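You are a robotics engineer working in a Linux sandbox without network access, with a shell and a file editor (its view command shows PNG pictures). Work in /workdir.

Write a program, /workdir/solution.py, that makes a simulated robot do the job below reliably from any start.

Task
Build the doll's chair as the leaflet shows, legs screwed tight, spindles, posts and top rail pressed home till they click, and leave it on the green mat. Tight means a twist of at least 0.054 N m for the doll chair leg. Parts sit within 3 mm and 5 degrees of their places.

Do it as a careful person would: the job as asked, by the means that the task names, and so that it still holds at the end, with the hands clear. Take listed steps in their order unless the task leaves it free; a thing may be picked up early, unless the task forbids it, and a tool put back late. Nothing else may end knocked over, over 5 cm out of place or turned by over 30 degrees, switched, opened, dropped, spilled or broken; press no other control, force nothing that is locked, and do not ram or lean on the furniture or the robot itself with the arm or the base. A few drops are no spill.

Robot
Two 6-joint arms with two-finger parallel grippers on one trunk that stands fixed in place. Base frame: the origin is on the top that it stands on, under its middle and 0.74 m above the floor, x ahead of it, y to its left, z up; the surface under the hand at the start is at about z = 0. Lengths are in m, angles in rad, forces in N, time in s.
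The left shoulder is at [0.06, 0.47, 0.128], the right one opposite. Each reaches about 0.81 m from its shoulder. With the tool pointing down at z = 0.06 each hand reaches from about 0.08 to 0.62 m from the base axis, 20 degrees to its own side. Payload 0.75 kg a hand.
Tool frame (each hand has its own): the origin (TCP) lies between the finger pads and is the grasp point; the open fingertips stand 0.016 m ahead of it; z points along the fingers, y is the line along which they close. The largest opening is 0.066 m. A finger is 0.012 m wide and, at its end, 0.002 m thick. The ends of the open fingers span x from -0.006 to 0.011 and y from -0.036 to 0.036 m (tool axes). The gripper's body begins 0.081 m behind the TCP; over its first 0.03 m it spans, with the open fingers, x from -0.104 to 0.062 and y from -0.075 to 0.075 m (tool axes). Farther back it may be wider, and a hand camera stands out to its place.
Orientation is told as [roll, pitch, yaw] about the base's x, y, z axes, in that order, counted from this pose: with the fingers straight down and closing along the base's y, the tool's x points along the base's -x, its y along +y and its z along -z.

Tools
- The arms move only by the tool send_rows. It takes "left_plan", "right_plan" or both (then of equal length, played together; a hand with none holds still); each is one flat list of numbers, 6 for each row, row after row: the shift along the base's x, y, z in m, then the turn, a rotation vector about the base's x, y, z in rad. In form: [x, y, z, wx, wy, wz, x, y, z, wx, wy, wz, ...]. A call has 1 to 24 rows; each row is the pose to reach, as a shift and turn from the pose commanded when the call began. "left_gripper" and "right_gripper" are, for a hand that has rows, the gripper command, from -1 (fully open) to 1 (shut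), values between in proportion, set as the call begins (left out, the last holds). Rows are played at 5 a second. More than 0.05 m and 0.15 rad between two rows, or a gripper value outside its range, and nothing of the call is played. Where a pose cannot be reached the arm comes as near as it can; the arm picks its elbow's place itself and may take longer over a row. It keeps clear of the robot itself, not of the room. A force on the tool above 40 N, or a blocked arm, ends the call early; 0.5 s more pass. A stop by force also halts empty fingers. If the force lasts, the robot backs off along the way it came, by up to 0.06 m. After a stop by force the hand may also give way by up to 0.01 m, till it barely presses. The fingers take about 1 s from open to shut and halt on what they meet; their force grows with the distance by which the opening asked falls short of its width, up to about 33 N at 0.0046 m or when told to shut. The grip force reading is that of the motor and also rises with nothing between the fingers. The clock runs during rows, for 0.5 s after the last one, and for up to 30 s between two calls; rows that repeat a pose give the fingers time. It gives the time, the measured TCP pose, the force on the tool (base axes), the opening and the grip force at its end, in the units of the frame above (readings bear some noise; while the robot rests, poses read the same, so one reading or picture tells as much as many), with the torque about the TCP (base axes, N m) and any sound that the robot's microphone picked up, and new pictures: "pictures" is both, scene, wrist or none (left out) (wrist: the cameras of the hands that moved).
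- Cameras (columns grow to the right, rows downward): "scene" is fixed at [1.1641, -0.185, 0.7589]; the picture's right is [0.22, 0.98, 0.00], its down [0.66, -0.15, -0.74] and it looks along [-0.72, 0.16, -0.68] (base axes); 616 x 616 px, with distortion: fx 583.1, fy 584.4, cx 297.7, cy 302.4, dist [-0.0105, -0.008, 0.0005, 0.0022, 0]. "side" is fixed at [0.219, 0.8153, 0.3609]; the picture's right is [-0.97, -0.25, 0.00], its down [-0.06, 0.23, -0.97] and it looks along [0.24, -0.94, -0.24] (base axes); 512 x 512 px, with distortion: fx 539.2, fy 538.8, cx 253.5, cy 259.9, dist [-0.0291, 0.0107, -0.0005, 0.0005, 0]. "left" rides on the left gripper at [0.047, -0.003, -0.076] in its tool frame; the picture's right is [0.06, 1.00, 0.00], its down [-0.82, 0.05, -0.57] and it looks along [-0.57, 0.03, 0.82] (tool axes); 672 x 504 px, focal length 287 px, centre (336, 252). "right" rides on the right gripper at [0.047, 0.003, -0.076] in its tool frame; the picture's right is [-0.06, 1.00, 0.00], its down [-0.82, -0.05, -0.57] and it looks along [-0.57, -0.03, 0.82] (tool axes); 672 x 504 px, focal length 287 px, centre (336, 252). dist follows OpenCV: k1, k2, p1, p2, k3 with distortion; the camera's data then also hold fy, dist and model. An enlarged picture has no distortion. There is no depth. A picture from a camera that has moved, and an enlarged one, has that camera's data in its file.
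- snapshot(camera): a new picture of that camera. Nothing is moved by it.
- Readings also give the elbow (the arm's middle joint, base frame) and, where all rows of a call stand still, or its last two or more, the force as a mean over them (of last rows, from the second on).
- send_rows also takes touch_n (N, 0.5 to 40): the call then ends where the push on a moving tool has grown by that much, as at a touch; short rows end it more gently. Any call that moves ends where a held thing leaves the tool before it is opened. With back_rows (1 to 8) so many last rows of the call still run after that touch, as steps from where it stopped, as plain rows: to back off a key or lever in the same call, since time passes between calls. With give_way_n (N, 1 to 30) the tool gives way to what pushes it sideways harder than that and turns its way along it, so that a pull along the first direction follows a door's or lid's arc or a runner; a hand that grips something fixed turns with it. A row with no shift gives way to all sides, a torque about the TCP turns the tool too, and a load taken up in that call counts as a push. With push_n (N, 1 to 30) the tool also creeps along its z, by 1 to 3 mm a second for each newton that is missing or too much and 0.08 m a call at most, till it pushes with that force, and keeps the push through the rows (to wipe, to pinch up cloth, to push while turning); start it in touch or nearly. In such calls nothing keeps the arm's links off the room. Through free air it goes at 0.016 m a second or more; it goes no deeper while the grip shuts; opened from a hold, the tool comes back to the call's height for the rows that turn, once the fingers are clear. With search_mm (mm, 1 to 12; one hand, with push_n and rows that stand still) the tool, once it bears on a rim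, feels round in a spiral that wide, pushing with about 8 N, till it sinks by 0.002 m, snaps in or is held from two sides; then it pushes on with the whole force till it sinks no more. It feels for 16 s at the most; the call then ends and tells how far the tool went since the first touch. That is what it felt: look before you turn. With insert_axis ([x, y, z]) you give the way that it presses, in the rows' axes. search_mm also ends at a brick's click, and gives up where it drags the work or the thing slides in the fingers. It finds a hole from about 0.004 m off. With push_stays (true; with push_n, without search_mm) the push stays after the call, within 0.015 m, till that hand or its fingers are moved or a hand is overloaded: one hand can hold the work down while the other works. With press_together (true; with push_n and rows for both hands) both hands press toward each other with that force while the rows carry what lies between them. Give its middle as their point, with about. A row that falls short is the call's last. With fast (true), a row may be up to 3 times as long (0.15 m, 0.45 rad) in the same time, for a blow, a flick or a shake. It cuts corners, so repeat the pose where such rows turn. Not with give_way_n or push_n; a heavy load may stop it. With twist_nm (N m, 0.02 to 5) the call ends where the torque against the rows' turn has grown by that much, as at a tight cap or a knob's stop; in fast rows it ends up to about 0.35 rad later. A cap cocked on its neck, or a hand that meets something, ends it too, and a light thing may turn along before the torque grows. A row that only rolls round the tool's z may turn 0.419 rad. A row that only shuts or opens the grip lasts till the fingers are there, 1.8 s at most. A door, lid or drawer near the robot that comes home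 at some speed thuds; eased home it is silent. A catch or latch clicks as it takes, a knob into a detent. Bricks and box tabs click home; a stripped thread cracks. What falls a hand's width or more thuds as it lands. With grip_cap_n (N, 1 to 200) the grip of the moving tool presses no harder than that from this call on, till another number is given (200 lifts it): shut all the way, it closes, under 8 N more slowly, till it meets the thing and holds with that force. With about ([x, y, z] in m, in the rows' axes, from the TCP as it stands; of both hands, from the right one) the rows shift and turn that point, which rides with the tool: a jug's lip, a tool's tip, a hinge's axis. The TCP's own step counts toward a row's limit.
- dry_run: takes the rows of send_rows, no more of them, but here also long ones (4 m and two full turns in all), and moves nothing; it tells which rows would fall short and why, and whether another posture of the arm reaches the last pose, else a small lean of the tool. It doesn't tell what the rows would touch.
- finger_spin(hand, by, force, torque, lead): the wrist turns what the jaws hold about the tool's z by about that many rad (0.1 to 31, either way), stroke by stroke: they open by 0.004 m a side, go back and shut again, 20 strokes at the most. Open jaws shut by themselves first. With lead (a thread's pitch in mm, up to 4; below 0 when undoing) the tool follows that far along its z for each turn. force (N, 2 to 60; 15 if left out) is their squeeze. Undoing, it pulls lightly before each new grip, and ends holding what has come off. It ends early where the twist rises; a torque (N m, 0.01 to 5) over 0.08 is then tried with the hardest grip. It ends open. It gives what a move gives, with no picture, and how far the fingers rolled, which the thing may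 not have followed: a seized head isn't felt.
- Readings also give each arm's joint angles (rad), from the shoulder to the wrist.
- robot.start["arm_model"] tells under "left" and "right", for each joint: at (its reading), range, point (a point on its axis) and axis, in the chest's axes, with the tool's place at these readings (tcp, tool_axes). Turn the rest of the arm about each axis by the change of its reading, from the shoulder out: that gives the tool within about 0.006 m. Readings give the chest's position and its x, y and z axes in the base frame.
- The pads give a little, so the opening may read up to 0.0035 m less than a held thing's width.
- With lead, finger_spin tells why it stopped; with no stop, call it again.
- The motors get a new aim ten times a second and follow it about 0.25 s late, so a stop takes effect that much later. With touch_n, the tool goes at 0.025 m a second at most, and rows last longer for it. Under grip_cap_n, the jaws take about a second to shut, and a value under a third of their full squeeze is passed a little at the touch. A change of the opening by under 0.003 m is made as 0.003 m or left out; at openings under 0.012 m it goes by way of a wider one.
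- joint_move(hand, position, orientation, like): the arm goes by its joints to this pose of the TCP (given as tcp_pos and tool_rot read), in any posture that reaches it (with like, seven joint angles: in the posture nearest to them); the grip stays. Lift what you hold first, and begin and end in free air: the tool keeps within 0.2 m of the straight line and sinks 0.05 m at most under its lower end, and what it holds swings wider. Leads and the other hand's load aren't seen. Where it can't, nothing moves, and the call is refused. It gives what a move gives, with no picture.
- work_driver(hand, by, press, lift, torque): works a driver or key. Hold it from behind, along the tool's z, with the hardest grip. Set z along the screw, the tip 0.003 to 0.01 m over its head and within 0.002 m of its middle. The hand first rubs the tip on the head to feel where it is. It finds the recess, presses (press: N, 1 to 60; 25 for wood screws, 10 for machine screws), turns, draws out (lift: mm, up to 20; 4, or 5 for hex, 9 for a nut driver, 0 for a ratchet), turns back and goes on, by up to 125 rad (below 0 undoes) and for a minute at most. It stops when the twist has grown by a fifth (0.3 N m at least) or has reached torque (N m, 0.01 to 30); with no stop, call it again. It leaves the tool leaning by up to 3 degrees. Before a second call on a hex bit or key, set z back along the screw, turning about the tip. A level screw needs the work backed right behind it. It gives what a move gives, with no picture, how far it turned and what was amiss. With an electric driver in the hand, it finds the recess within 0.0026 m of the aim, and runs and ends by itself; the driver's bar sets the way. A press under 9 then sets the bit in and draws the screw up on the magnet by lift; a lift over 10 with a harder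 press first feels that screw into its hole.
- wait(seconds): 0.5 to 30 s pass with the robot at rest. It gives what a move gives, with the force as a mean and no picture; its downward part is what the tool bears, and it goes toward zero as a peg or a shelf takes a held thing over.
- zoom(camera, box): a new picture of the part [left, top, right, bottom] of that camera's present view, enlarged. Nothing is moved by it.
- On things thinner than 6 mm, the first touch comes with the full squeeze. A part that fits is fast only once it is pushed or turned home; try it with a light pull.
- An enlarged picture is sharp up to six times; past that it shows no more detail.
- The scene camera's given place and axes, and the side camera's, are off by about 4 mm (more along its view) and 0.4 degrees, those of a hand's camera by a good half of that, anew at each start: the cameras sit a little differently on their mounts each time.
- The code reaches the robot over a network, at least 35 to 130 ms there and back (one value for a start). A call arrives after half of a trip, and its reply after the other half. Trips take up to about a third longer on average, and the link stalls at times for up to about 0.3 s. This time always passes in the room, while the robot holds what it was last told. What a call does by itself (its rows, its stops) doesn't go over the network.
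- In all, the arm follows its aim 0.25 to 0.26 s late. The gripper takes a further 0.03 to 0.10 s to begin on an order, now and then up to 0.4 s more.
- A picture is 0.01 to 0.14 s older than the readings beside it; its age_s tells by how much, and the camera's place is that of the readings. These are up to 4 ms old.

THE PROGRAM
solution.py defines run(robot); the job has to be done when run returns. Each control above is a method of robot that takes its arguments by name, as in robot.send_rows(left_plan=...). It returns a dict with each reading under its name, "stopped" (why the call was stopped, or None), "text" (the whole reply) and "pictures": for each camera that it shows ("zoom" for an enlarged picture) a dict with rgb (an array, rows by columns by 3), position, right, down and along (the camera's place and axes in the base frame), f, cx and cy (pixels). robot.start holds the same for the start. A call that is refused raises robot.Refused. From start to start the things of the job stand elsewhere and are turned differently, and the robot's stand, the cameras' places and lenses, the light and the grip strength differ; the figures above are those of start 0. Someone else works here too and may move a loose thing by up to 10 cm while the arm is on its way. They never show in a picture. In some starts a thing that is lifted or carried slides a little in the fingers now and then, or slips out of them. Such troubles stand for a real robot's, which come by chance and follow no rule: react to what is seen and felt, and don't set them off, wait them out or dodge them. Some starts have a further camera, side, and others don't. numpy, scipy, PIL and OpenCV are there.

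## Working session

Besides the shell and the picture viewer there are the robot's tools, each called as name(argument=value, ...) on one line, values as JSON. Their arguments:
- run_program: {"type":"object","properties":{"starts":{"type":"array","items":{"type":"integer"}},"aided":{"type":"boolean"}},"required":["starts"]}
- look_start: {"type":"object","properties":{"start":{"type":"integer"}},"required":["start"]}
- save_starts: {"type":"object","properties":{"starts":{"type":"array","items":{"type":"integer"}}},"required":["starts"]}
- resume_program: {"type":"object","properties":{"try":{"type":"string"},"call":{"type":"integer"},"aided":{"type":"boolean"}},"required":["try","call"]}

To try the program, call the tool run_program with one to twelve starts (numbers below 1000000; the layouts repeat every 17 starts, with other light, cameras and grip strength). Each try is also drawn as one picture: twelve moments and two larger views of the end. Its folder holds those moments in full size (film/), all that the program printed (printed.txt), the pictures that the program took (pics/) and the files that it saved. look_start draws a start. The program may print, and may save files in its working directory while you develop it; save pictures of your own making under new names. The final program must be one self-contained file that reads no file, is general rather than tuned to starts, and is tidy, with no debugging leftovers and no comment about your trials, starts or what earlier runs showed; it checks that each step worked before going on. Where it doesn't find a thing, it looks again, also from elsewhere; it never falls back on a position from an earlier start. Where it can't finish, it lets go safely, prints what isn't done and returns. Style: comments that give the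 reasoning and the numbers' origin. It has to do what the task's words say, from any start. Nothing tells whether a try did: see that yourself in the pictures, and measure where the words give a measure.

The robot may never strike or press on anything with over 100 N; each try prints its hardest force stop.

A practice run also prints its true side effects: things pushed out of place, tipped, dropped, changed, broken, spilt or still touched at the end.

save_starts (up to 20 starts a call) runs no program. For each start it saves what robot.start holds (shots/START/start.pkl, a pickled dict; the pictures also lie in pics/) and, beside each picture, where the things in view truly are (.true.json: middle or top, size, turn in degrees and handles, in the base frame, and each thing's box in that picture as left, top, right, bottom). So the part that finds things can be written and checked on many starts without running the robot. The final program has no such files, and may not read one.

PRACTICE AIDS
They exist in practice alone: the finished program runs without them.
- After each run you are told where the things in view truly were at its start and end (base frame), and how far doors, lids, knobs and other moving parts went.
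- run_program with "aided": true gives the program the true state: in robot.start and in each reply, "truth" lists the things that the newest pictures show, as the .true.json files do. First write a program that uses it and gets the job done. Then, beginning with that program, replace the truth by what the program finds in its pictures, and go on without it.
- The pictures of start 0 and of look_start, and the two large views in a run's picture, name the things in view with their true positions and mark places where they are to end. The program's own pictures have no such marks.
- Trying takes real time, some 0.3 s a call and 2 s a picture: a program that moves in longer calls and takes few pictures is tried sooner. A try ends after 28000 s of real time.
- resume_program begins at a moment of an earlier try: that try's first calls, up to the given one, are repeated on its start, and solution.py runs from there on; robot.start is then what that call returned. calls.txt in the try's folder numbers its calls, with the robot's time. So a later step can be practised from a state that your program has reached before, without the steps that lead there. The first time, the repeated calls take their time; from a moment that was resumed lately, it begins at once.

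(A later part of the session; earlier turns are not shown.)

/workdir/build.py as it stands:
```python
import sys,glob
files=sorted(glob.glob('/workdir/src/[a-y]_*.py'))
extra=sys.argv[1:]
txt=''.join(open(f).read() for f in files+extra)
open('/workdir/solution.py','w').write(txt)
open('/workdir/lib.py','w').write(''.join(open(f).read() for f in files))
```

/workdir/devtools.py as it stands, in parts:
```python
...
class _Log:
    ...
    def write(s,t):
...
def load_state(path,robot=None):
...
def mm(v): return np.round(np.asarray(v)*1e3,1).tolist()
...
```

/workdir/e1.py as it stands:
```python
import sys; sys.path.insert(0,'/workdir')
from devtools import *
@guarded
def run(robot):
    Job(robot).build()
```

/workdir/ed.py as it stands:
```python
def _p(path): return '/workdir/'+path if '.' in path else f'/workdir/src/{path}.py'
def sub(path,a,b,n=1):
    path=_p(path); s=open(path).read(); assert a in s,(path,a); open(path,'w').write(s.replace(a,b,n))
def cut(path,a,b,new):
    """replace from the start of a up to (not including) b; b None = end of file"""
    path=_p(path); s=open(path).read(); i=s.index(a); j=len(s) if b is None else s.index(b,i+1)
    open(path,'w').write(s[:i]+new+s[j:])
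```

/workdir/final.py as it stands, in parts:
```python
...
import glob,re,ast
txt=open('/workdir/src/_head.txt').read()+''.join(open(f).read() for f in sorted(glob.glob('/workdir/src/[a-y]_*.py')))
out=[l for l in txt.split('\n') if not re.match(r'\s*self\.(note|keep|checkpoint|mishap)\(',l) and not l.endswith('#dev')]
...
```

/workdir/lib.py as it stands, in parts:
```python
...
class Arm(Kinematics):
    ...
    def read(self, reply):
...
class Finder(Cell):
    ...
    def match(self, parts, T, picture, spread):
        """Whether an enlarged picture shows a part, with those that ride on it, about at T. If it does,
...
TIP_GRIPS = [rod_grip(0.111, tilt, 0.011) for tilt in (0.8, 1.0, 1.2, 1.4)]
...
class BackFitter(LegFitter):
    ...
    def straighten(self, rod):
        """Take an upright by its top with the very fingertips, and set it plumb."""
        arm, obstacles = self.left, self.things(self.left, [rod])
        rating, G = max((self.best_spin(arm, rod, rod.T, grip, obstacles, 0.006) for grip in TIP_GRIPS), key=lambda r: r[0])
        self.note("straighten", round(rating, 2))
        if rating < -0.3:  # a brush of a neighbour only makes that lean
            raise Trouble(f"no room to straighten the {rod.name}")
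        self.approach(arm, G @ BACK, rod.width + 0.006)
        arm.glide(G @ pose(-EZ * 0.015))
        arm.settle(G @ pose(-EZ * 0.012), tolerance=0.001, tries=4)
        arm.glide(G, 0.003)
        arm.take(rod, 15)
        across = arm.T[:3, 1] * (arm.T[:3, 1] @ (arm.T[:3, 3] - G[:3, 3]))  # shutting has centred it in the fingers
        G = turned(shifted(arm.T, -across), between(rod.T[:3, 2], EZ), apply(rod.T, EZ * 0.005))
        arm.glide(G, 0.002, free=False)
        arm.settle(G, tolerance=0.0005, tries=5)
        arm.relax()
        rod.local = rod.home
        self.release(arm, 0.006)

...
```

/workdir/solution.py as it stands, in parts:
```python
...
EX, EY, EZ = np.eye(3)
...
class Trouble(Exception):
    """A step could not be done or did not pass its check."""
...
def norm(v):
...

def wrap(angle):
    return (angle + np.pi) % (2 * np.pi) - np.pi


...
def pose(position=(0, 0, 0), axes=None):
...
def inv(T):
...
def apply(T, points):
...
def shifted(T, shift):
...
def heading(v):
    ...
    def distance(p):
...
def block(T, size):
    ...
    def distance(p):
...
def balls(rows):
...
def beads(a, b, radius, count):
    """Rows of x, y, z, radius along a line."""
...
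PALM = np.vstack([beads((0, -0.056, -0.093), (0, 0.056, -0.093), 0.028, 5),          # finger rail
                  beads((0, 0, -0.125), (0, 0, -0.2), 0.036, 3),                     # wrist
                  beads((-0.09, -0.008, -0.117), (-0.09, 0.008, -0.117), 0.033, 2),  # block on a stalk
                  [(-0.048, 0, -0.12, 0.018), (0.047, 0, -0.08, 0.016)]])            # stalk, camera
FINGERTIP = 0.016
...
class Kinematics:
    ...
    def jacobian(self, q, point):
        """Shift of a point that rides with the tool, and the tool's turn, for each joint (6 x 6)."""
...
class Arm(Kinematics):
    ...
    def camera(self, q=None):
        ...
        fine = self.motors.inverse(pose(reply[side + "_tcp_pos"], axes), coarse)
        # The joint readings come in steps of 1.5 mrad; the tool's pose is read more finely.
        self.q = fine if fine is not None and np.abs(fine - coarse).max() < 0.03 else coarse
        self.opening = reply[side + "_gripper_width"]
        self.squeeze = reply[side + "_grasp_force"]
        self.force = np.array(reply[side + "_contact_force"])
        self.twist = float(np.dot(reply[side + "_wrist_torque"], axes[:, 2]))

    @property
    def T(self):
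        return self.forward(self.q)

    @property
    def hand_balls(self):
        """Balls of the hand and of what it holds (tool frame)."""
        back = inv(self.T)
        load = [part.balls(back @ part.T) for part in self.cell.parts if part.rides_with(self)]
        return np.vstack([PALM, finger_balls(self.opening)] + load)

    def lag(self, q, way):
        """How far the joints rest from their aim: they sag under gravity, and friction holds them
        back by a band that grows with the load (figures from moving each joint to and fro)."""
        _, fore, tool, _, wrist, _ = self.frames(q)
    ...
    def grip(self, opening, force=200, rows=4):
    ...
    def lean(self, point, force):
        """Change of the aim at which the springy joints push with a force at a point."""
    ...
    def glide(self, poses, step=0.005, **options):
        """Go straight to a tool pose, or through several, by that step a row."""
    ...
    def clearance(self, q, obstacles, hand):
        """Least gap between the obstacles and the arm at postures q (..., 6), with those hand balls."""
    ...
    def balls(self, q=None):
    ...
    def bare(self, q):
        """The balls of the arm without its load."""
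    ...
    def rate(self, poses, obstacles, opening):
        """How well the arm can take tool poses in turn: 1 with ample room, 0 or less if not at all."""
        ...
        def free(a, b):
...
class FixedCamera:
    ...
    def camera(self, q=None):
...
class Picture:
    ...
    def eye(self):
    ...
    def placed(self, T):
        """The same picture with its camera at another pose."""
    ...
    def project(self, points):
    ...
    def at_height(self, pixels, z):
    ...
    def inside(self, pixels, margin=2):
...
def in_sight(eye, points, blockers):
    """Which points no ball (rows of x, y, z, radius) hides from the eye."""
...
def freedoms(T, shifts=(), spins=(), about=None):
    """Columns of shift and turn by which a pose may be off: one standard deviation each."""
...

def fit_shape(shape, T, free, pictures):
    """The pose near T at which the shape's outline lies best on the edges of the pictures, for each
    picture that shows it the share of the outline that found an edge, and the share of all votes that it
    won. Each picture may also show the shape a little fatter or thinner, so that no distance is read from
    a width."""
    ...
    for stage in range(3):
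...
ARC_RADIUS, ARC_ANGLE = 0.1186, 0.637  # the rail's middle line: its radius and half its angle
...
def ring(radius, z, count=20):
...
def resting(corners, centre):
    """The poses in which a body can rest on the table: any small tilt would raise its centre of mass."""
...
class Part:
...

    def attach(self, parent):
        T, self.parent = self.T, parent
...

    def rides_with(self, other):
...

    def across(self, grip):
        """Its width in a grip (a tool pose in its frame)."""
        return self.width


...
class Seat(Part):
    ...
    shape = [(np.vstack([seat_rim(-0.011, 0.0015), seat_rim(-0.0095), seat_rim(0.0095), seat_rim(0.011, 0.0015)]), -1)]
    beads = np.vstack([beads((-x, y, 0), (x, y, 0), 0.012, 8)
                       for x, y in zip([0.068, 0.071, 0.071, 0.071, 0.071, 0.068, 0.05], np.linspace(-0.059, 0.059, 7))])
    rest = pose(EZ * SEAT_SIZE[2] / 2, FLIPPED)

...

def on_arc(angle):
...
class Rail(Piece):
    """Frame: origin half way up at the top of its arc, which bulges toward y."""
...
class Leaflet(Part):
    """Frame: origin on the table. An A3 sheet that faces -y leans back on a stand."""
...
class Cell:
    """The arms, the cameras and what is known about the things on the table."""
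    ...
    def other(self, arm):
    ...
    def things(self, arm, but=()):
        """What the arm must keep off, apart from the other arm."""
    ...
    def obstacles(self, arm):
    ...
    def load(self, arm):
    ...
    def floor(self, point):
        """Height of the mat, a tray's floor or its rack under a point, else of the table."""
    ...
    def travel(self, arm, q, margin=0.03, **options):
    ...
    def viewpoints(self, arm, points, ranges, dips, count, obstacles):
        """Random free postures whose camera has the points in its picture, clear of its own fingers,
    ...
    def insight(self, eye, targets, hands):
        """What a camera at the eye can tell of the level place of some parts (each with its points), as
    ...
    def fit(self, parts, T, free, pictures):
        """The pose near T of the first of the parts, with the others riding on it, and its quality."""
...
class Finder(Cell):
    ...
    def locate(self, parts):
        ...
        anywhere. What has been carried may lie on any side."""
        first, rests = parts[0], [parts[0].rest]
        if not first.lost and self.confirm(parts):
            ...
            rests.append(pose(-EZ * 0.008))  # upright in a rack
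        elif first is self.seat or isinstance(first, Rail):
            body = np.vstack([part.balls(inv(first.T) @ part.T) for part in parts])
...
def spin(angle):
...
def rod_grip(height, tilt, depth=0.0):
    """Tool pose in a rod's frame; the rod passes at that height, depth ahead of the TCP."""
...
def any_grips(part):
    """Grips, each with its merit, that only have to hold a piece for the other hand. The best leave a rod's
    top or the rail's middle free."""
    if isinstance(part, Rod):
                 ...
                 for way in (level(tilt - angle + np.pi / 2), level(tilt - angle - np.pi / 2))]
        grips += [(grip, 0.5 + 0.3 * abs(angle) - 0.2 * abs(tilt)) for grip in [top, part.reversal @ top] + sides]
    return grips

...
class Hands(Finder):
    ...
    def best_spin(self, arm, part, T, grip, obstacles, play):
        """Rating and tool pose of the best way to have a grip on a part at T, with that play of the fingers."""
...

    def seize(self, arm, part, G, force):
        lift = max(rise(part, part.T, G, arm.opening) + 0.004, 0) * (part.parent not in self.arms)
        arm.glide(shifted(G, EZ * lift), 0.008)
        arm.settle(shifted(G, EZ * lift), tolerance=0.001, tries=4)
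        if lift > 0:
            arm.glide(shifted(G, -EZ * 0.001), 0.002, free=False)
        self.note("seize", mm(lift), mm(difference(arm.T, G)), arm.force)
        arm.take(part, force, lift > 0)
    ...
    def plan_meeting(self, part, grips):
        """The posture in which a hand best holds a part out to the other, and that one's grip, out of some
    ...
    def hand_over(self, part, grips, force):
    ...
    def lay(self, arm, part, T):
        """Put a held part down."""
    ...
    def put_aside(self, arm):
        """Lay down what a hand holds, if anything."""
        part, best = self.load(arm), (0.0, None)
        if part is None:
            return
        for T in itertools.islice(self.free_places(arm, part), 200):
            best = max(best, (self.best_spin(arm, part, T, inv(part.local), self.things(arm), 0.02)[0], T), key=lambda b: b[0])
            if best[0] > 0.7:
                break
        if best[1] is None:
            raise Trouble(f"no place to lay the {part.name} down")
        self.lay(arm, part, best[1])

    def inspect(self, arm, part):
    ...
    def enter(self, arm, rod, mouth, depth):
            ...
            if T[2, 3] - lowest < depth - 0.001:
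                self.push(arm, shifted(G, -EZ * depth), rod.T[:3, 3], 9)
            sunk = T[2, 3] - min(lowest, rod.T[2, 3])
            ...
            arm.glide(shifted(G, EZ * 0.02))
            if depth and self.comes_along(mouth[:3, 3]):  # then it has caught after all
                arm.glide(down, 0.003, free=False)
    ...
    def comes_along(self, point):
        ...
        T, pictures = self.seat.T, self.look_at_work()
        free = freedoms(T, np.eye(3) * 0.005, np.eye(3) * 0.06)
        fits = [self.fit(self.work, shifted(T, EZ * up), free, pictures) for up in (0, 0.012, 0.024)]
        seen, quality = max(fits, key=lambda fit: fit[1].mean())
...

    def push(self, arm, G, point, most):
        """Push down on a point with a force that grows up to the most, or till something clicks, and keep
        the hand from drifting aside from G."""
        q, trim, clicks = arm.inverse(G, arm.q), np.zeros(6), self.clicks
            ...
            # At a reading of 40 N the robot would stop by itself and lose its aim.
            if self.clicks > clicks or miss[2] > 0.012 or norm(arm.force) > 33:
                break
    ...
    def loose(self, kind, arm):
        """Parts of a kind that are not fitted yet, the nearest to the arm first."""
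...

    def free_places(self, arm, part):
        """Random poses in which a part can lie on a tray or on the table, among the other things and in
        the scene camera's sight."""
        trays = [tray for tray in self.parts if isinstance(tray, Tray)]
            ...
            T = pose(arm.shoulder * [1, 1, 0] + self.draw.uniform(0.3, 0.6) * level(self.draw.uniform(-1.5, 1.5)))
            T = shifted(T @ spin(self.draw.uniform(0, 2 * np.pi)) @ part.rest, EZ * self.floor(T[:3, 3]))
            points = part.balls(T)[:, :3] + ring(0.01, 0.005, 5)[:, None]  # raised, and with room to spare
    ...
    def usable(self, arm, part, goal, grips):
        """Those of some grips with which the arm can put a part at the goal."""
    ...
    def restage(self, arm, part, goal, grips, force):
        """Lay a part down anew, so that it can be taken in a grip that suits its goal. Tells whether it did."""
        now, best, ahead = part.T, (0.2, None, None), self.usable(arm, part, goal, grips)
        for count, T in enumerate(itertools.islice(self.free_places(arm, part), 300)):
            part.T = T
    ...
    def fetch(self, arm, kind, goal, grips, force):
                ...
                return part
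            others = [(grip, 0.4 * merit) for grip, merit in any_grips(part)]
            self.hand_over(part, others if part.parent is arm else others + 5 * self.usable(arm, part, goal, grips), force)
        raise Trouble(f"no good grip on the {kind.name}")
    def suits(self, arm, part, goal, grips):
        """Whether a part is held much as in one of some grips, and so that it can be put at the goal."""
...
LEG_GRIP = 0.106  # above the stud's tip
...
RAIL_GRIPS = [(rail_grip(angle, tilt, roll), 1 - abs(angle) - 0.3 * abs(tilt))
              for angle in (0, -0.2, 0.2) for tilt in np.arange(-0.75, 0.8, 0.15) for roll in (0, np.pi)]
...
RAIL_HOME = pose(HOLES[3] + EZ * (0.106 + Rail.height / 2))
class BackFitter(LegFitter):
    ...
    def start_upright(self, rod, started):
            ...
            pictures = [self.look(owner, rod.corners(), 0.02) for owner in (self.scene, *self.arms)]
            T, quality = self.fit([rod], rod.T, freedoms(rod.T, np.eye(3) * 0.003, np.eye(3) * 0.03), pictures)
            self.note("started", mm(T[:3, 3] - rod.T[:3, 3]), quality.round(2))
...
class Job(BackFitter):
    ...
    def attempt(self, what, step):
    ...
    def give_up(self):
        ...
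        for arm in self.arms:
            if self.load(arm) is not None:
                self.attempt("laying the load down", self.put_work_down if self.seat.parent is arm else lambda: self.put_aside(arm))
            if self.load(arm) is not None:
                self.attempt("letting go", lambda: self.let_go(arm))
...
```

```bash
cd /workdir; cat > /tmp/p.py <<'E'
from ed import *
sub('j_skills','''    """Grips, each with its merit, that only have to hold a piece for the other hand. The best leave a rod's
    top or the rail's middle free."""''','''    """Grips, each with its merit, that only have to hold a piece for the other hand. The best leave its top
    free."""''')
sub('j_skills','''        grips += [(grip, 0.5 + 0.3 * abs(angle) - 0.2 * abs(tilt)) for grip in [top, part.reversal @ top] + sides]
''','''        merit = 0.5 + 0.3 * abs(angle) - 0.2 * abs(tilt)
        grips += [(part.reversal @ top, merit)] + [(grip, 0.6 * merit) for grip in [top] + sides]
''')
sub('j_skills','''    def seize(self, arm, part, G, force):
        lift''','''    def seize(self, arm, part, G, force):
        """Take a part in the tool pose G, or as near to it as the fingertips get with 12 N on the table."""
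        lift''')
sub('j_skills','''            arm.glide(shifted(G, -EZ * 0.001), 0.002, free=False)
        self.note("seize"''','''            give = arm.jacobian(arm.q, G[:3, 3])[2] @ arm.lean(G[:3, 3], EZ * 12)
            arm.glide(shifted(G, EZ * max(lift - 0.004 - give, -0.001)), 0.002, free=False)
        self.note("seize"''')
sub('j_skills','''        """Lay down what a hand holds, if anything."""
        part, best = self.load(arm), (0.0, None)
        if part is None:
            return
        for T in itertools.islice(self.free_places(arm, part), 200):
            best = max(best, (self.best_spin(arm, part, T, inv(part.local), self.things(arm), 0.02)[0], T), key=lambda b: b[0])
            if best[0] > 0.7:
                break
        if best[1] is None:
            raise Trouble(f"no place to lay the {part.name} down")
        self.lay(arm, part, best[1])
''','''        """Lay down what a hand holds, if anything, on the first of its sides that the grip allows."""
        part, best = self.load(arm), (0.0, None)
        if part is None:
            return
        for rest in part.rests:
            for T in itertools.islice(self.free_places(arm, part, rest), 200):
                rating, _ = self.best_spin(arm, part, T, inv(part.local), self.things(arm), 0.02)
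                best = best_of([best, (rating, T)])
                if best[0] > 0.7:
                    break
            if best[1] is not None:
                return self.lay(arm, part, best[1])
        raise Trouble(f"no place to lay the {part.name} down")
''')
sub('j_skills','''    def free_places(self, arm, part):
        """Random poses in which a part can lie on a tray or on the table, among the other things and in
        the scene camera's sight."""''','''    def free_places(self, arm, part, rest):
        """Random poses in which a part can rest that way on a tray or on the table, among the other things
        and in the scene camera's sight."""''')
sub('j_skills','@ part.rest, EZ * self.floor','@ rest, EZ * self.floor')
sub('j_skills','self.free_places(arm, part), 300','self.free_places(arm, part, part.rest), 300')
sub('j_skills','self.push(arm, shifted(G, -EZ * depth), rod.T[:3, 3], 9)','self.push(arm, shifted(G, -EZ * depth), rod.T[:3, 3], 9, 0.0)')
sub('j_skills','if depth and self.comes_along','if self.comes_along')
sub('j_skills','''    def push(self, arm, G, point, most):
        """Push down on a point with a force that grows up to the most, or till something clicks, and keep
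        the hand from drifting aside from G."""''','''    def push(self, arm, G, point, most, beyond=0.012):
        """Push down on a point with a force that grows up to the most, till something clicks or till the
        hand is that far below G. The hand is kept from drifting aside."""''')
sub('j_skills','miss[2] > 0.012 or','miss[2] > beyond or')
sub('f_parts','''    def attach(self, parent):''','''    @property
    def rests(self):
        """The ways in which it can lie, the usual one first."""
        return [self.rest]

    def attach(self, parent):''')
sub('f_parts','''    def across(self, grip):
        return self.height if''','''    @property
    def rests(self):
        others = resting(np.vstack([corners for corners, _ in self.shape]), self.beads[:, :3].mean(0))
        return [self.rest] + [rest for rest in others if rest[2, 2] < 0.9]

    def across(self, grip):
        return self.height if''')
sub('i_find','first, rests = parts[0], [parts[0].rest]','first, rests = parts[0], parts[0].rests')
sub('i_find','elif first is self.seat or isinstance(first, Rail):','elif first is self.seat:')
sub('a_geom','''def wrap(angle):''','''def best_of(options):
    """Of tuples that begin with a rating, the first of the best rated."""
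    return max(options, key=lambda option: option[0])


def wrap(angle):''')
E
PYTHONPATH=. python3 /tmp/p.py; grep -n -E "key=lambda (b|option|r): (b|option|r)\[0\]" src/*.py | cut -c1-60; python3 final.py; awk 'length>120{print NR": "length}' solution.py | wc -l; cp old/solution_041.py solution.py
```

```text
src/a_geom.py:33:    return max(options, key=lambda option: 
src/i_cell.py:179:            best = max(best, (quality.mean
src/j_skills.py:72:                best = max(best, (rating 
src/j_skills.py:86:                    best = max(best, (min
src/j_skills.py:140:                best = max(best, (merit 
src/j_skills.py:283:                        best = max(best,
src/j_skills.py:328:        rating, G = max(options, key=lam
src/j_skills.py:375:                best = max(best, (min(fi
src/j_skills.py:396:                best = max(best, (rating
src/k_job.py:124:        rating, G = max(options, key=lambda
src/k_job.py:298:        rating, G = max((self.best_spin(arm
unused arg stance given
unused arg camera q
unused arg across grip
2586 lines; 34 over 120, longest 137
34
```

```bash
cd /workdir; python3 - <<'E'
import re,glob
for f in sorted(glob.glob('src/[a-y]_*.py')):
    s=open(f).read()
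    s=re.sub(r'best = max\(best, (\(.*\)), key=lambda b: b\[0\]\)',r'best = best_of([best, \1])',s)
    if 'a_geom' not in f: s=s.replace('max(options, key=lambda option: option[0])','best_of(options)')
    s=s.replace('max((self.best_spin(arm, rod, rod.T, grip, obstacles, 0.006) for grip in TIP_GRIPS), key=lambda r: r[0])','best_of(self.best_spin(arm, rod, rod.T, grip, obstacles, 0.006) for grip in TIP_GRIPS)')
    open(f,'w').write(s)
    for i,l in enumerate(s.split('\n')):
        if len(l)>120 and not re.match(r'\s*self\.(note|keep)\(',l): print(f[4:10],i+1,l.strip())
E
```

```text
b_arm. 34 points += [(half * (2 * u - 1), j * (opening / 2 + thick * v), FINGERTIP - back) for u, v in rim for j in (-1, 1)]
c_move 244 return all(np.all(self.clearance(q[part], obstacles, hand) >= needed[part]) for part in (slice(None, None, -6), slice(None)))
c_move 255 via = (start + (goal - start) * draw.uniform(-0.1, 1.1, 6) + 0.5 * spread * draw.normal(size=6) if draw.random() < 0.6
f_part 155 for x, y in zip([0.068, 0.071, 0.071, 0.071, 0.071, 0.068, 0.05], np.linspace(-0.059, 0.059, 7))])
f_part 177 beads = np.array([np.r_[on_arc(a) + EZ * z, 0.009] for a in np.linspace(-ARC_ANGLE, ARC_ANGLE, 15) for z in (-0.007, 0.007)])
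f_part 232 beads = np.c_[apply(sheet, [(x, y, -0.01) for x in np.linspace(-0.19, 0.19, 11) for y in np.linspace(-0.12, 0.125, 8)]),
f_part 236 pieces = block(self.T @ self.sheet, [0.42, 0.297, 0.002]), block(self.T @ pose([0, 0.03, 0.06]), [0.42, 0.13, 0.12])
i_cell 80 self.travel(arm, max(postures, key=lambda q: in_sight(self.scene.lens.eye, table, arm.bare(q)).mean() - 0.02 * abs(q[0])))
i_cell 96 if (view.inside(view.project(points), 20).all() and in_sight(arm.mount[:3, 3], apply(inv(T), points), fingers).all()
i_cell 109 others = np.vstack([hands] + [other.balls() for other in self.parts if not (other.rides_with(part) or other.lost)])
i_cell 125 doubt = np.trace(np.linalg.inv(0.02 * np.eye(2) + known + fixed + self.insight(eye, targets, hands)), axis1=1, axis2=2)
i_cell 167 arms = [arm for arm in self.arms if arm.lens.inside(arm.lens.placed(arm.camera()).project(corners)).mean() > 0.5]
i_find 10 spots = middle + np.vstack([ring(reach * share, 0.03, int(40 * share)) for share in (0.15, 0.35, 0.55, 0.75, 0.95)])
i_find 23 views = [q for aim in aims for q in self.viewpoints(arm, aim[None], (0.3, 0.5), (0.7, 1.6), 2, self.obstacles(arm))]
i_find 60 ray, rise = picture.eye - T[:3, 3], 0 if isinstance(first, (Mat, Tray, Leaflet)) else self.floor(T[:3, 3])
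i_find 97 starts = [shifted(T, ray * depth) for T in (part.T, part.T @ part.reversal) for depth in (0, 0.015, -0.015, -0.035)]
i_find 98 T, quality = max((self.fit([part], T, freedoms(T, np.eye(3) * 0.006, np.eye(3) * 0.08), pictures) for T in starts),
i_find 217 return seen > count / 2 and len(marks) >= 3 and np.abs(fixed.at_height(pixels, marks[0, 2]) - marks).max() < 0.001
j_skil 22 return [(rod_grip(height, tilt, FINGERTIP - (0.9 * kind.girth - 0.007 * abs(np.cos(tilt))) / np.sin(tilt)) @ spin(roll),
j_skil 107 if q is None or norm(moved[:3]) > 0.018 or norm(moved[3:]) > 0.2 or arm.clearance(q, self.things(arm, [part]), PALM) < 0:
j_skil 131 grip, place = spin(self.draw.choice(part.spins)) @ grip, self.draw.uniform((0.25, -0.2, 0.18), (0.5, 0.2, 0.36))
j_skil 283 best = best_of([best, (worth * arm.rate([shifted(G, EZ * 0.03), G], obstacles, 0.014), spot, G)])
j_skil 364 return [grip for grip in grips if self.best_spin(arm, part, goal, grip[0], self.things(arm, [part]), 0.004)[0] > 0.1]
j_skil 390 if rating < 0.15 and kind is Rail and parts[0].T[2, 2] > 0.9 and self.restage(arm, parts[0], goal, grips, force):
j_skil 414 self.hand_over(part, others if part.parent is arm else others + 5 * self.usable(arm, part, goal, grips), force)
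j_work 18 return [(leg.local @ spin(heading(inv(leg.local)[:3, 3]) + angle) @ rod_grip(LEG_GRIP, tilt), leg, 1 - abs(tilt))
j_work 19 for tilt in (0, 0.3, -0.3) for leg in self.work if isinstance(leg, Leg) for angle in (np.pi / 2, -np.pi / 2)]
j_work 41 room = min(room, *((distance(apply(path[-1], load[:, :3])) - load[:, 3]).min() / 0.02 for distance in around))
j_work 78 T, quality = self.fit(self.work, seat.T, spread * freedoms(seat.T, np.eye(3) * 0.005, np.eye(3) * 0.04), pictures)
k_job. 8 THUMB_SPOTS = np.array([(x, y, -11) for y, row in ((-55, (0, 28, -28)), (55, (0, 22, -22)), (0, (66, -66, 0)), (-15, (66, -66)))
k_job. 116 spots = [(x, rim[1], 0) for x in np.arange(0.03, 0.1, 0.01)] + [(rim[0], y, np.pi / 2) for y in np.arange(0.075, 0.12, 0.01)]
k_job. 286 T, quality = self.fit([part], part.T, freedoms(part.T, [EZ * 0.002], [EX * 0.025, EY * 0.025], foot), pictures)
k_job. 470 self.attempt("laying the load down", self.put_work_down if self.seat.parent is arm else lambda: self.put_aside(arm))
```

```bash
cd /workdir; cat > /tmp/p.py <<'E'
from ed import *
sub('b_arm','''        points += [(half * (2 * u - 1), j * (opening / 2 + thick * v), FINGERTIP - back) for u, v in rim for j in (-1, 1)]''',
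'''        points += [(half * (2 * u - 1), side * (opening / 2 + thick * v), FINGERTIP - back)
                   for u, v in rim for side in (-1, 1)]''')
sub('c_move','''            return all(np.all(self.clearance(q[part], obstacles, hand) >= needed[part]) for part in (slice(None, None, -6), slice(None)))''',
'''            return all(np.all(self.clearance(q[::step], obstacles, hand) >= needed[::step]) for step in (-6, 1))''')
sub('c_move','''            via = (start + (goal - start) * draw.uniform(-0.1, 1.1, 6) + 0.5 * spread * draw.normal(size=6) if draw.random() < 0.6
                   else fewest[draw.integers(len(fewest))][-1] + 0.15 * draw.normal(size=6))
''','''            if draw.random() < 0.6:
                via = start + (goal - start) * draw.uniform(-0.1, 1.1, 6) + 0.5 * spread * draw.normal(size=6)
            else:
                via = fewest[draw.integers(len(fewest))][-1] + 0.15 * draw.normal(size=6)
''')
sub('f_parts','''    beads = np.vstack([beads((-x, y, 0), (x, y, 0), 0.012, 8)
                       for x, y in zip([0.068, 0.071, 0.071, 0.071, 0.071, 0.068, 0.05], np.linspace(-0.059, 0.059, 7))])''',
'''    beads = np.vstack([beads((-x, y, 0), (x, y, 0), 0.012, 8)
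                       for x, y in zip([0.068] + 4 * [0.071] + [0.068, 0.05], np.linspace(-0.059, 0.059, 7))])''')
sub('f_parts','''    beads = np.array([np.r_[on_arc(a) + EZ * z, 0.009] for a in np.linspace(-ARC_ANGLE, ARC_ANGLE, 15) for z in (-0.007, 0.007)])''',
'''    beads = np.array([np.r_[on_arc(a) + EZ * z, 0.009]
                      for a in np.linspace(-ARC_ANGLE, ARC_ANGLE, 15) for z in (-0.007, 0.007)])''')
sub('f_parts','''    beads = np.c_[apply(sheet, [(x, y, -0.01) for x in np.linspace(-0.19, 0.19, 11) for y in np.linspace(-0.12, 0.125, 8)]),
                  np.full(88, 0.026)]''','''    beads = np.vstack([beads((x, -0.12, -0.01), (x, 0.125, -0.01), 0.026, 8) for x in np.linspace(-0.19, 0.19, 11)])
    beads = np.c_[apply(sheet, beads[:, :3]), beads[:, 3]]''')
sub('f_parts','''        pieces = block(self.T @ self.sheet, [0.42, 0.297, 0.002]), block(self.T @ pose([0, 0.03, 0.06]), [0.42, 0.13, 0.12])
        return lambda p: np.minimum(pieces[0](p), pieces[1](p))''','''        sheet = block(self.T @ self.sheet, [0.42, 0.297, 0.002])
        stand = block(self.T @ pose([0, 0.03, 0.06]), [0.42, 0.13, 0.12])
        return lambda p: np.minimum(sheet(p), stand(p))''')
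sub('i_cell','''        self.travel(arm, max(postures, key=lambda q: in_sight(self.scene.lens.eye, table, arm.bare(q)).mean() - 0.02 * abs(q[0])))''',
'''        views = [(in_sight(self.scene.lens.eye, table, arm.bare(q)).mean() - 0.02 * abs(q[0]), q) for q in postures]
        self.travel(arm, best_of(views)[1])''')
sub('i_cell','''            if (view.inside(view.project(points), 20).all() and in_sight(arm.mount[:3, 3], apply(inv(T), points), fingers).all()
''','''            if (view.inside(view.project(points), 20).all()
                    and in_sight(arm.mount[:3, 3], apply(inv(T), points), fingers).all()
''')
sub('i_cell','''            others = np.vstack([hands] + [other.balls() for other in self.parts if not (other.rides_with(part) or other.lost)])
''','''            others = np.vstack([hands] + [other.balls() for other in self.parts
                                          if not (other.rides_with(part) or other.lost)])
''')
sub('i_cell','''            doubt = np.trace(np.linalg.inv(0.02 * np.eye(2) + known + fixed + self.insight(eye, targets, hands)), axis1=1, axis2=2)
''','''            total = 0.02 * np.eye(2) + known + fixed + self.insight(eye, targets, hands)
            doubt = np.trace(np.linalg.inv(total), axis1=1, axis2=2)
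''')
sub('i_cell','''        arms = [arm for arm in self.arms if arm.lens.inside(arm.lens.placed(arm.camera()).project(corners)).mean() > 0.5]
''','''        views = [arm.lens.placed(arm.camera()) for arm in self.arms]
        arms = [view.owner for view in views if view.inside(view.project(corners)).mean() > 0.5]
''')
sub('i_find','''        spots = middle + np.vstack([ring(reach * share, 0.03, int(40 * share)) for share in (0.15, 0.35, 0.55, 0.75, 0.95)])''',
'''        spots = middle + np.vstack([ring(reach * count / 40, 0.03, count) for count in (6, 14, 22, 30, 38)])''')
sub('i_find','''            views = [q for aim in aims for q in self.viewpoints(arm, aim[None], (0.3, 0.5), (0.7, 1.6), 2, self.obstacles(arm))]''',
'''            views = [q for aim in aims
                     for q in self.viewpoints(arm, aim[None], (0.3, 0.5), (0.7, 1.6), 2, self.obstacles(arm))]''')
sub('i_find','''                ray, rise = picture.eye - T[:3, 3], 0 if isinstance(first, (Mat, Tray, Leaflet)) else self.floor(T[:3, 3])
                T = shifted(T, ray * rise / ray[2])
''','''                if not isinstance(first, (Mat, Tray, Leaflet)):  # it may lie on the mat or a tray, nearer to the eye
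                    ray = picture.eye - T[:3, 3]
                    T = shifted(T, ray * self.floor(T[:3, 3]) / ray[2])
''')
sub('i_find','''        starts = [shifted(T, ray * depth) for T in (part.T, part.T @ part.reversal) for depth in (0, 0.015, -0.015, -0.035)]
        T, quality = max((self.fit([part], T, freedoms(T, np.eye(3) * 0.006, np.eye(3) * 0.08), pictures) for T in starts),
                         key=lambda fit: fit[1].sum())
''','''        starts = [shifted(T, ray * depth) for T in (part.T, part.T @ part.reversal)
                  for depth in (0, 0.015, -0.015, -0.035)]
        fits = [self.fit([part], T, floating(T, 0.006, 0.08), pictures) for T in starts]
        T, quality = max(fits, key=lambda fit: fit[1].sum())
''')
sub('e_fit','''def fit_shape(''','''def floating(T, shift, turn):
    return freedoms(T, np.eye(3) * shift, np.eye(3) * turn)


def fit_shape(''')
sub('i_find','''        return seen > count / 2 and len(marks) >= 3 and np.abs(fixed.at_height(pixels, marks[0, 2]) - marks).max() < 0.001''',
'''        still = len(marks) >= 3 and np.abs(fixed.at_height(pixels, marks[0, 2]) - marks).max() < 0.001
        return still and seen > count / 2''')
sub('j_skills','''    return [(rod_grip(height, tilt, FINGERTIP - (0.9 * kind.girth - 0.007 * abs(np.cos(tilt))) / np.sin(tilt)) @ spin(roll),
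             0.62 - 0.2 * abs(tilt - 1.6)) for tilt in tilts for roll in (0, np.pi)]''',
'''    depths = [FINGERTIP - (0.9 * kind.girth - 0.007 * abs(np.cos(tilt))) / np.sin(tilt) for tilt in tilts]
    return [(rod_grip(height, tilt, depth) @ spin(roll), 0.62 - 0.2 * abs(tilt - 1.6))
            for tilt, depth in zip(tilts, depths) for roll in (0, np.pi)]''')
sub('j_skills','''        if q is None or norm(moved[:3]) > 0.018 or norm(moved[3:]) > 0.2 or arm.clearance(q, self.things(arm, [part]), PALM) < 0:''',
'''        if (q is None or norm(moved[:3]) > 0.018 or norm(moved[3:]) > 0.2
                or arm.clearance(q, self.things(arm, [part]), PALM) < 0):''')
sub('j_skills','''            grip, place = spin(self.draw.choice(part.spins)) @ grip, self.draw.uniform((0.25, -0.2, 0.18), (0.5, 0.2, 0.36))
''','''            grip = spin(self.draw.choice(part.spins)) @ grip
            place = self.draw.uniform((0.25, -0.2, 0.18), (0.5, 0.2, 0.36))  # above the work, between the arms
''')
sub('j_skills','''                        best = best_of([best, (worth * arm.rate([shifted(G, EZ * 0.03), G], obstacles, 0.014), spot, G)])''',
'''                        rating = arm.rate([shifted(G, EZ * 0.03), G], obstacles, 0.014)
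                        best = best_of([best, (worth * rating, spot, G)])''')
sub('j_skills','''        return [grip for grip in grips if self.best_spin(arm, part, goal, grip[0], self.things(arm, [part]), 0.004)[0] > 0.1]''',
'''        obstacles = self.things(arm, [part])
        return [grip for grip in grips if self.best_spin(arm, part, goal, grip[0], obstacles, 0.004)[0] > 0.1]''')
sub('j_skills','''        if rating < 0.15 and kind is Rail and parts[0].T[2, 2] > 0.9 and self.restage(arm, parts[0], goal, grips, force):''',
'''        awkward = rating < 0.15 and kind is Rail and parts[0].T[2, 2] > 0.9
        if awkward and self.restage(arm, parts[0], goal, grips, force):''')
sub('j_skills','''            others = [(grip, 0.4 * merit) for grip, merit in any_grips(part)]
            self.hand_over(part, others if part.parent is arm else others + 5 * self.usable(arm, part, goal, grips), force)''',
'''            choice = [(grip, 0.4 * merit) for grip, merit in any_grips(part)]
            if part.parent is not arm:
                choice += 5 * self.usable(arm, part, goal, grips)  # so that these few are drawn often enough
            self.hand_over(part, choice, force)''')
sub('j_work','''        return [(leg.local @ spin(heading(inv(leg.local)[:3, 3]) + angle) @ rod_grip(LEG_GRIP, tilt), leg, 1 - abs(tilt))
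                for tilt in (0, 0.3, -0.3) for leg in self.work if isinstance(leg, Leg) for angle in (np.pi / 2, -np.pi / 2)]''',
'''        frames = [(leg.local @ spin(heading(inv(leg.local)[:3, 3]) + angle), leg)
                  for leg in self.work if isinstance(leg, Leg) for angle in (np.pi / 2, -np.pi / 2)]
        return [(T @ rod_grip(LEG_GRIP, tilt), leg, 1 - abs(tilt)) for tilt in (0, 0.3, -0.3) for T, leg in frames]''')
sub('j_work','''                room = min(room, *((distance(apply(path[-1], load[:, :3])) - load[:, 3]).min() / 0.02 for distance in around))''',
'''                centres = apply(path[-1], load[:, :3])
                room = min(room, *((distance(centres) - load[:, 3]).min() / 0.02 for distance in around))''')
sub('j_work','spread * freedoms(seat.T, np.eye(3) * 0.005, np.eye(3) * 0.04)','spread * floating(seat.T, 0.005, 0.04)')
sub('j_skills','''        free = freedoms(T, np.eye(3) * 0.005, np.eye(3) * 0.06)
        fits = [self.fit(self.work, shifted(T, EZ * up), free, pictures) for up in (0, 0.012, 0.024)]''',
'''        free = floating(T, 0.005, 0.06)
        fits = [self.fit(self.work, shifted(T, EZ * up), free, pictures) for up in (0, 0.012, 0.024)]''')
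sub('k_job','freedoms(rod.T, np.eye(3) * 0.003, np.eye(3) * 0.03)','floating(rod.T, 0.003, 0.03)')
sub('k_job','''THUMB_SPOTS = np.array([(x, y, -11) for y, row in ((-55, (0, 28, -28)), (55, (0, 22, -22)), (0, (66, -66, 0)), (-15, (66, -66)))
                        for x in row]) / 1000  # on the seat's underside, clear of the legs''',
'''THUMB_ROWS = {-55: (0, 28, -28), 55: (0, 22, -22), 0: (66, -66, 0), -15: (66, -66)}  # y and x in mm, clear of the legs
THUMB_SPOTS = np.array([(x, y, -11) for y, row in THUMB_ROWS.items() for x in row]) / 1000  # on the seat's underside''')
sub('k_job','''        spots = [(x, rim[1], 0) for x in np.arange(0.03, 0.1, 0.01)] + [(rim[0], y, np.pi / 2) for y in np.arange(0.075, 0.12, 0.01)]
''','''        spots = [(x, rim[1], 0) for x in np.arange(0.03, 0.1, 0.01)]
        spots += [(rim[0], y, np.pi / 2) for y in np.arange(0.075, 0.12, 0.01)]
''')
sub('k_job','''            T, quality = self.fit([part], part.T, freedoms(part.T, [EZ * 0.002], [EX * 0.025, EY * 0.025], foot), pictures)''',
'''            free = freedoms(part.T, [EZ * 0.002], [EX * 0.025, EY * 0.025], foot)
            T, quality = self.fit([part], part.T, free, pictures)''')
sub('k_job','''            if self.load(arm) is not None:
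                self.attempt("laying the load down", self.put_work_down if self.seat.parent is arm else lambda: self.put_aside(arm))
''','''            if self.seat.parent is arm:
                self.attempt("putting the work down", self.put_work_down)
            else:
                self.attempt("laying a part down", lambda: self.put_aside(arm))
''')
E
PYTHONPATH=. python3 /tmp/p.py; python3 final.py; awk 'length>120{print NR": "$0}' solution.py; cp old/solution_041.py solution.py; python3 build.py >/dev/null; cp old/solution_041.py solution.py
cat > /tmp/a.py <<'E'
import sys,time; sys.path.insert(0,'/workdir')
from devtools import *
Cell.note=lambda s,*a:None
print([r[2].round(3).tolist() for r in Rail(pose()).rests], Leaflet.beads.shape)
for trial in range(6):
    c=load_state('045_start73/x1379'); rail=c.loose(Rail,c.right)[0]; c.draw=np.random.default_rng(trial)
    goal=c.seat.T@RAIL_HOME; G=any_grips(rail)
    if trial: rail.parent=c.arms[trial%2]; rail.local=inv(G[c.draw.integers(len(G))][0])
    seq=[]
    for k in range(5):
        if rail.parent is c.right and c.suits(c.right,rail,goal,RAIL_GRIPS): seq.append('OK'); break
        ch=[(g,.4*m) for g,m in G]
        if rail.parent is not c.right: ch+=5*c.usable(c.right,rail,goal,RAIL_GRIPS)
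        rail.parent.opening=rail.across(inv(rail.local))
        q,g=c.plan_meeting(rail,ch); rail.parent=c.other(rail.parent); rail.local=inv(g); seq.append((rail.parent.name,mm(g[:3,3])))
    print(seq)
E
python3 /tmp/a.py
```

```text
unused arg stance given
unused arg camera q
unused arg across grip
2618 lines; 0 over 120, longest 120
[[0.0, 0.0, 1.0, 0.015], [-0.0, 1.0, -0.0, 0.031], [0.08, -0.997, -0.0, 0.008], [-0.0, -0.0, -1.0, 0.015]] (88, 4)
[('right', [46.2, -9.4, -13.0]), ('left', [-49.7, -1.1, 0.0]), ('right', [1.1, 0.0, 13.0]), 'OK']
[('left', [49.7, -1.1, 0.0]), ('right', [5.1, 0.0, 13.0]), 'OK']
[('right', [1.1, 0.0, 13.0]), 'OK']
[('left', [-52.3, -2.8, 0.0]), ('right', [23.1, -2.3, -13.0]), ('left', [-49.7, -1.1, 0.0]), ('right', [45.7, -9.2, -13.0]), ('left', [-42.4, -7.8, -13.0])]
[('right', [-46.2, -9.4, -13.0]), ('left', [46.2, -9.4, 13.0]), ('right', [-46.2, -9.4, -13.0]), ('left', [25.4, 6.5, 0.0]), ('right', [-22.5, -2.1, 13.0])]
[('left', [-49.7, -1.1, 0.0]), ('right', [1.1, 0.0, 13.0]), 'OK']
```

```bash
cd /workdir; python3 build.py && cp e1.py solution.py; cp -r src old/src_ctx12a
```

```text
(no output)
```

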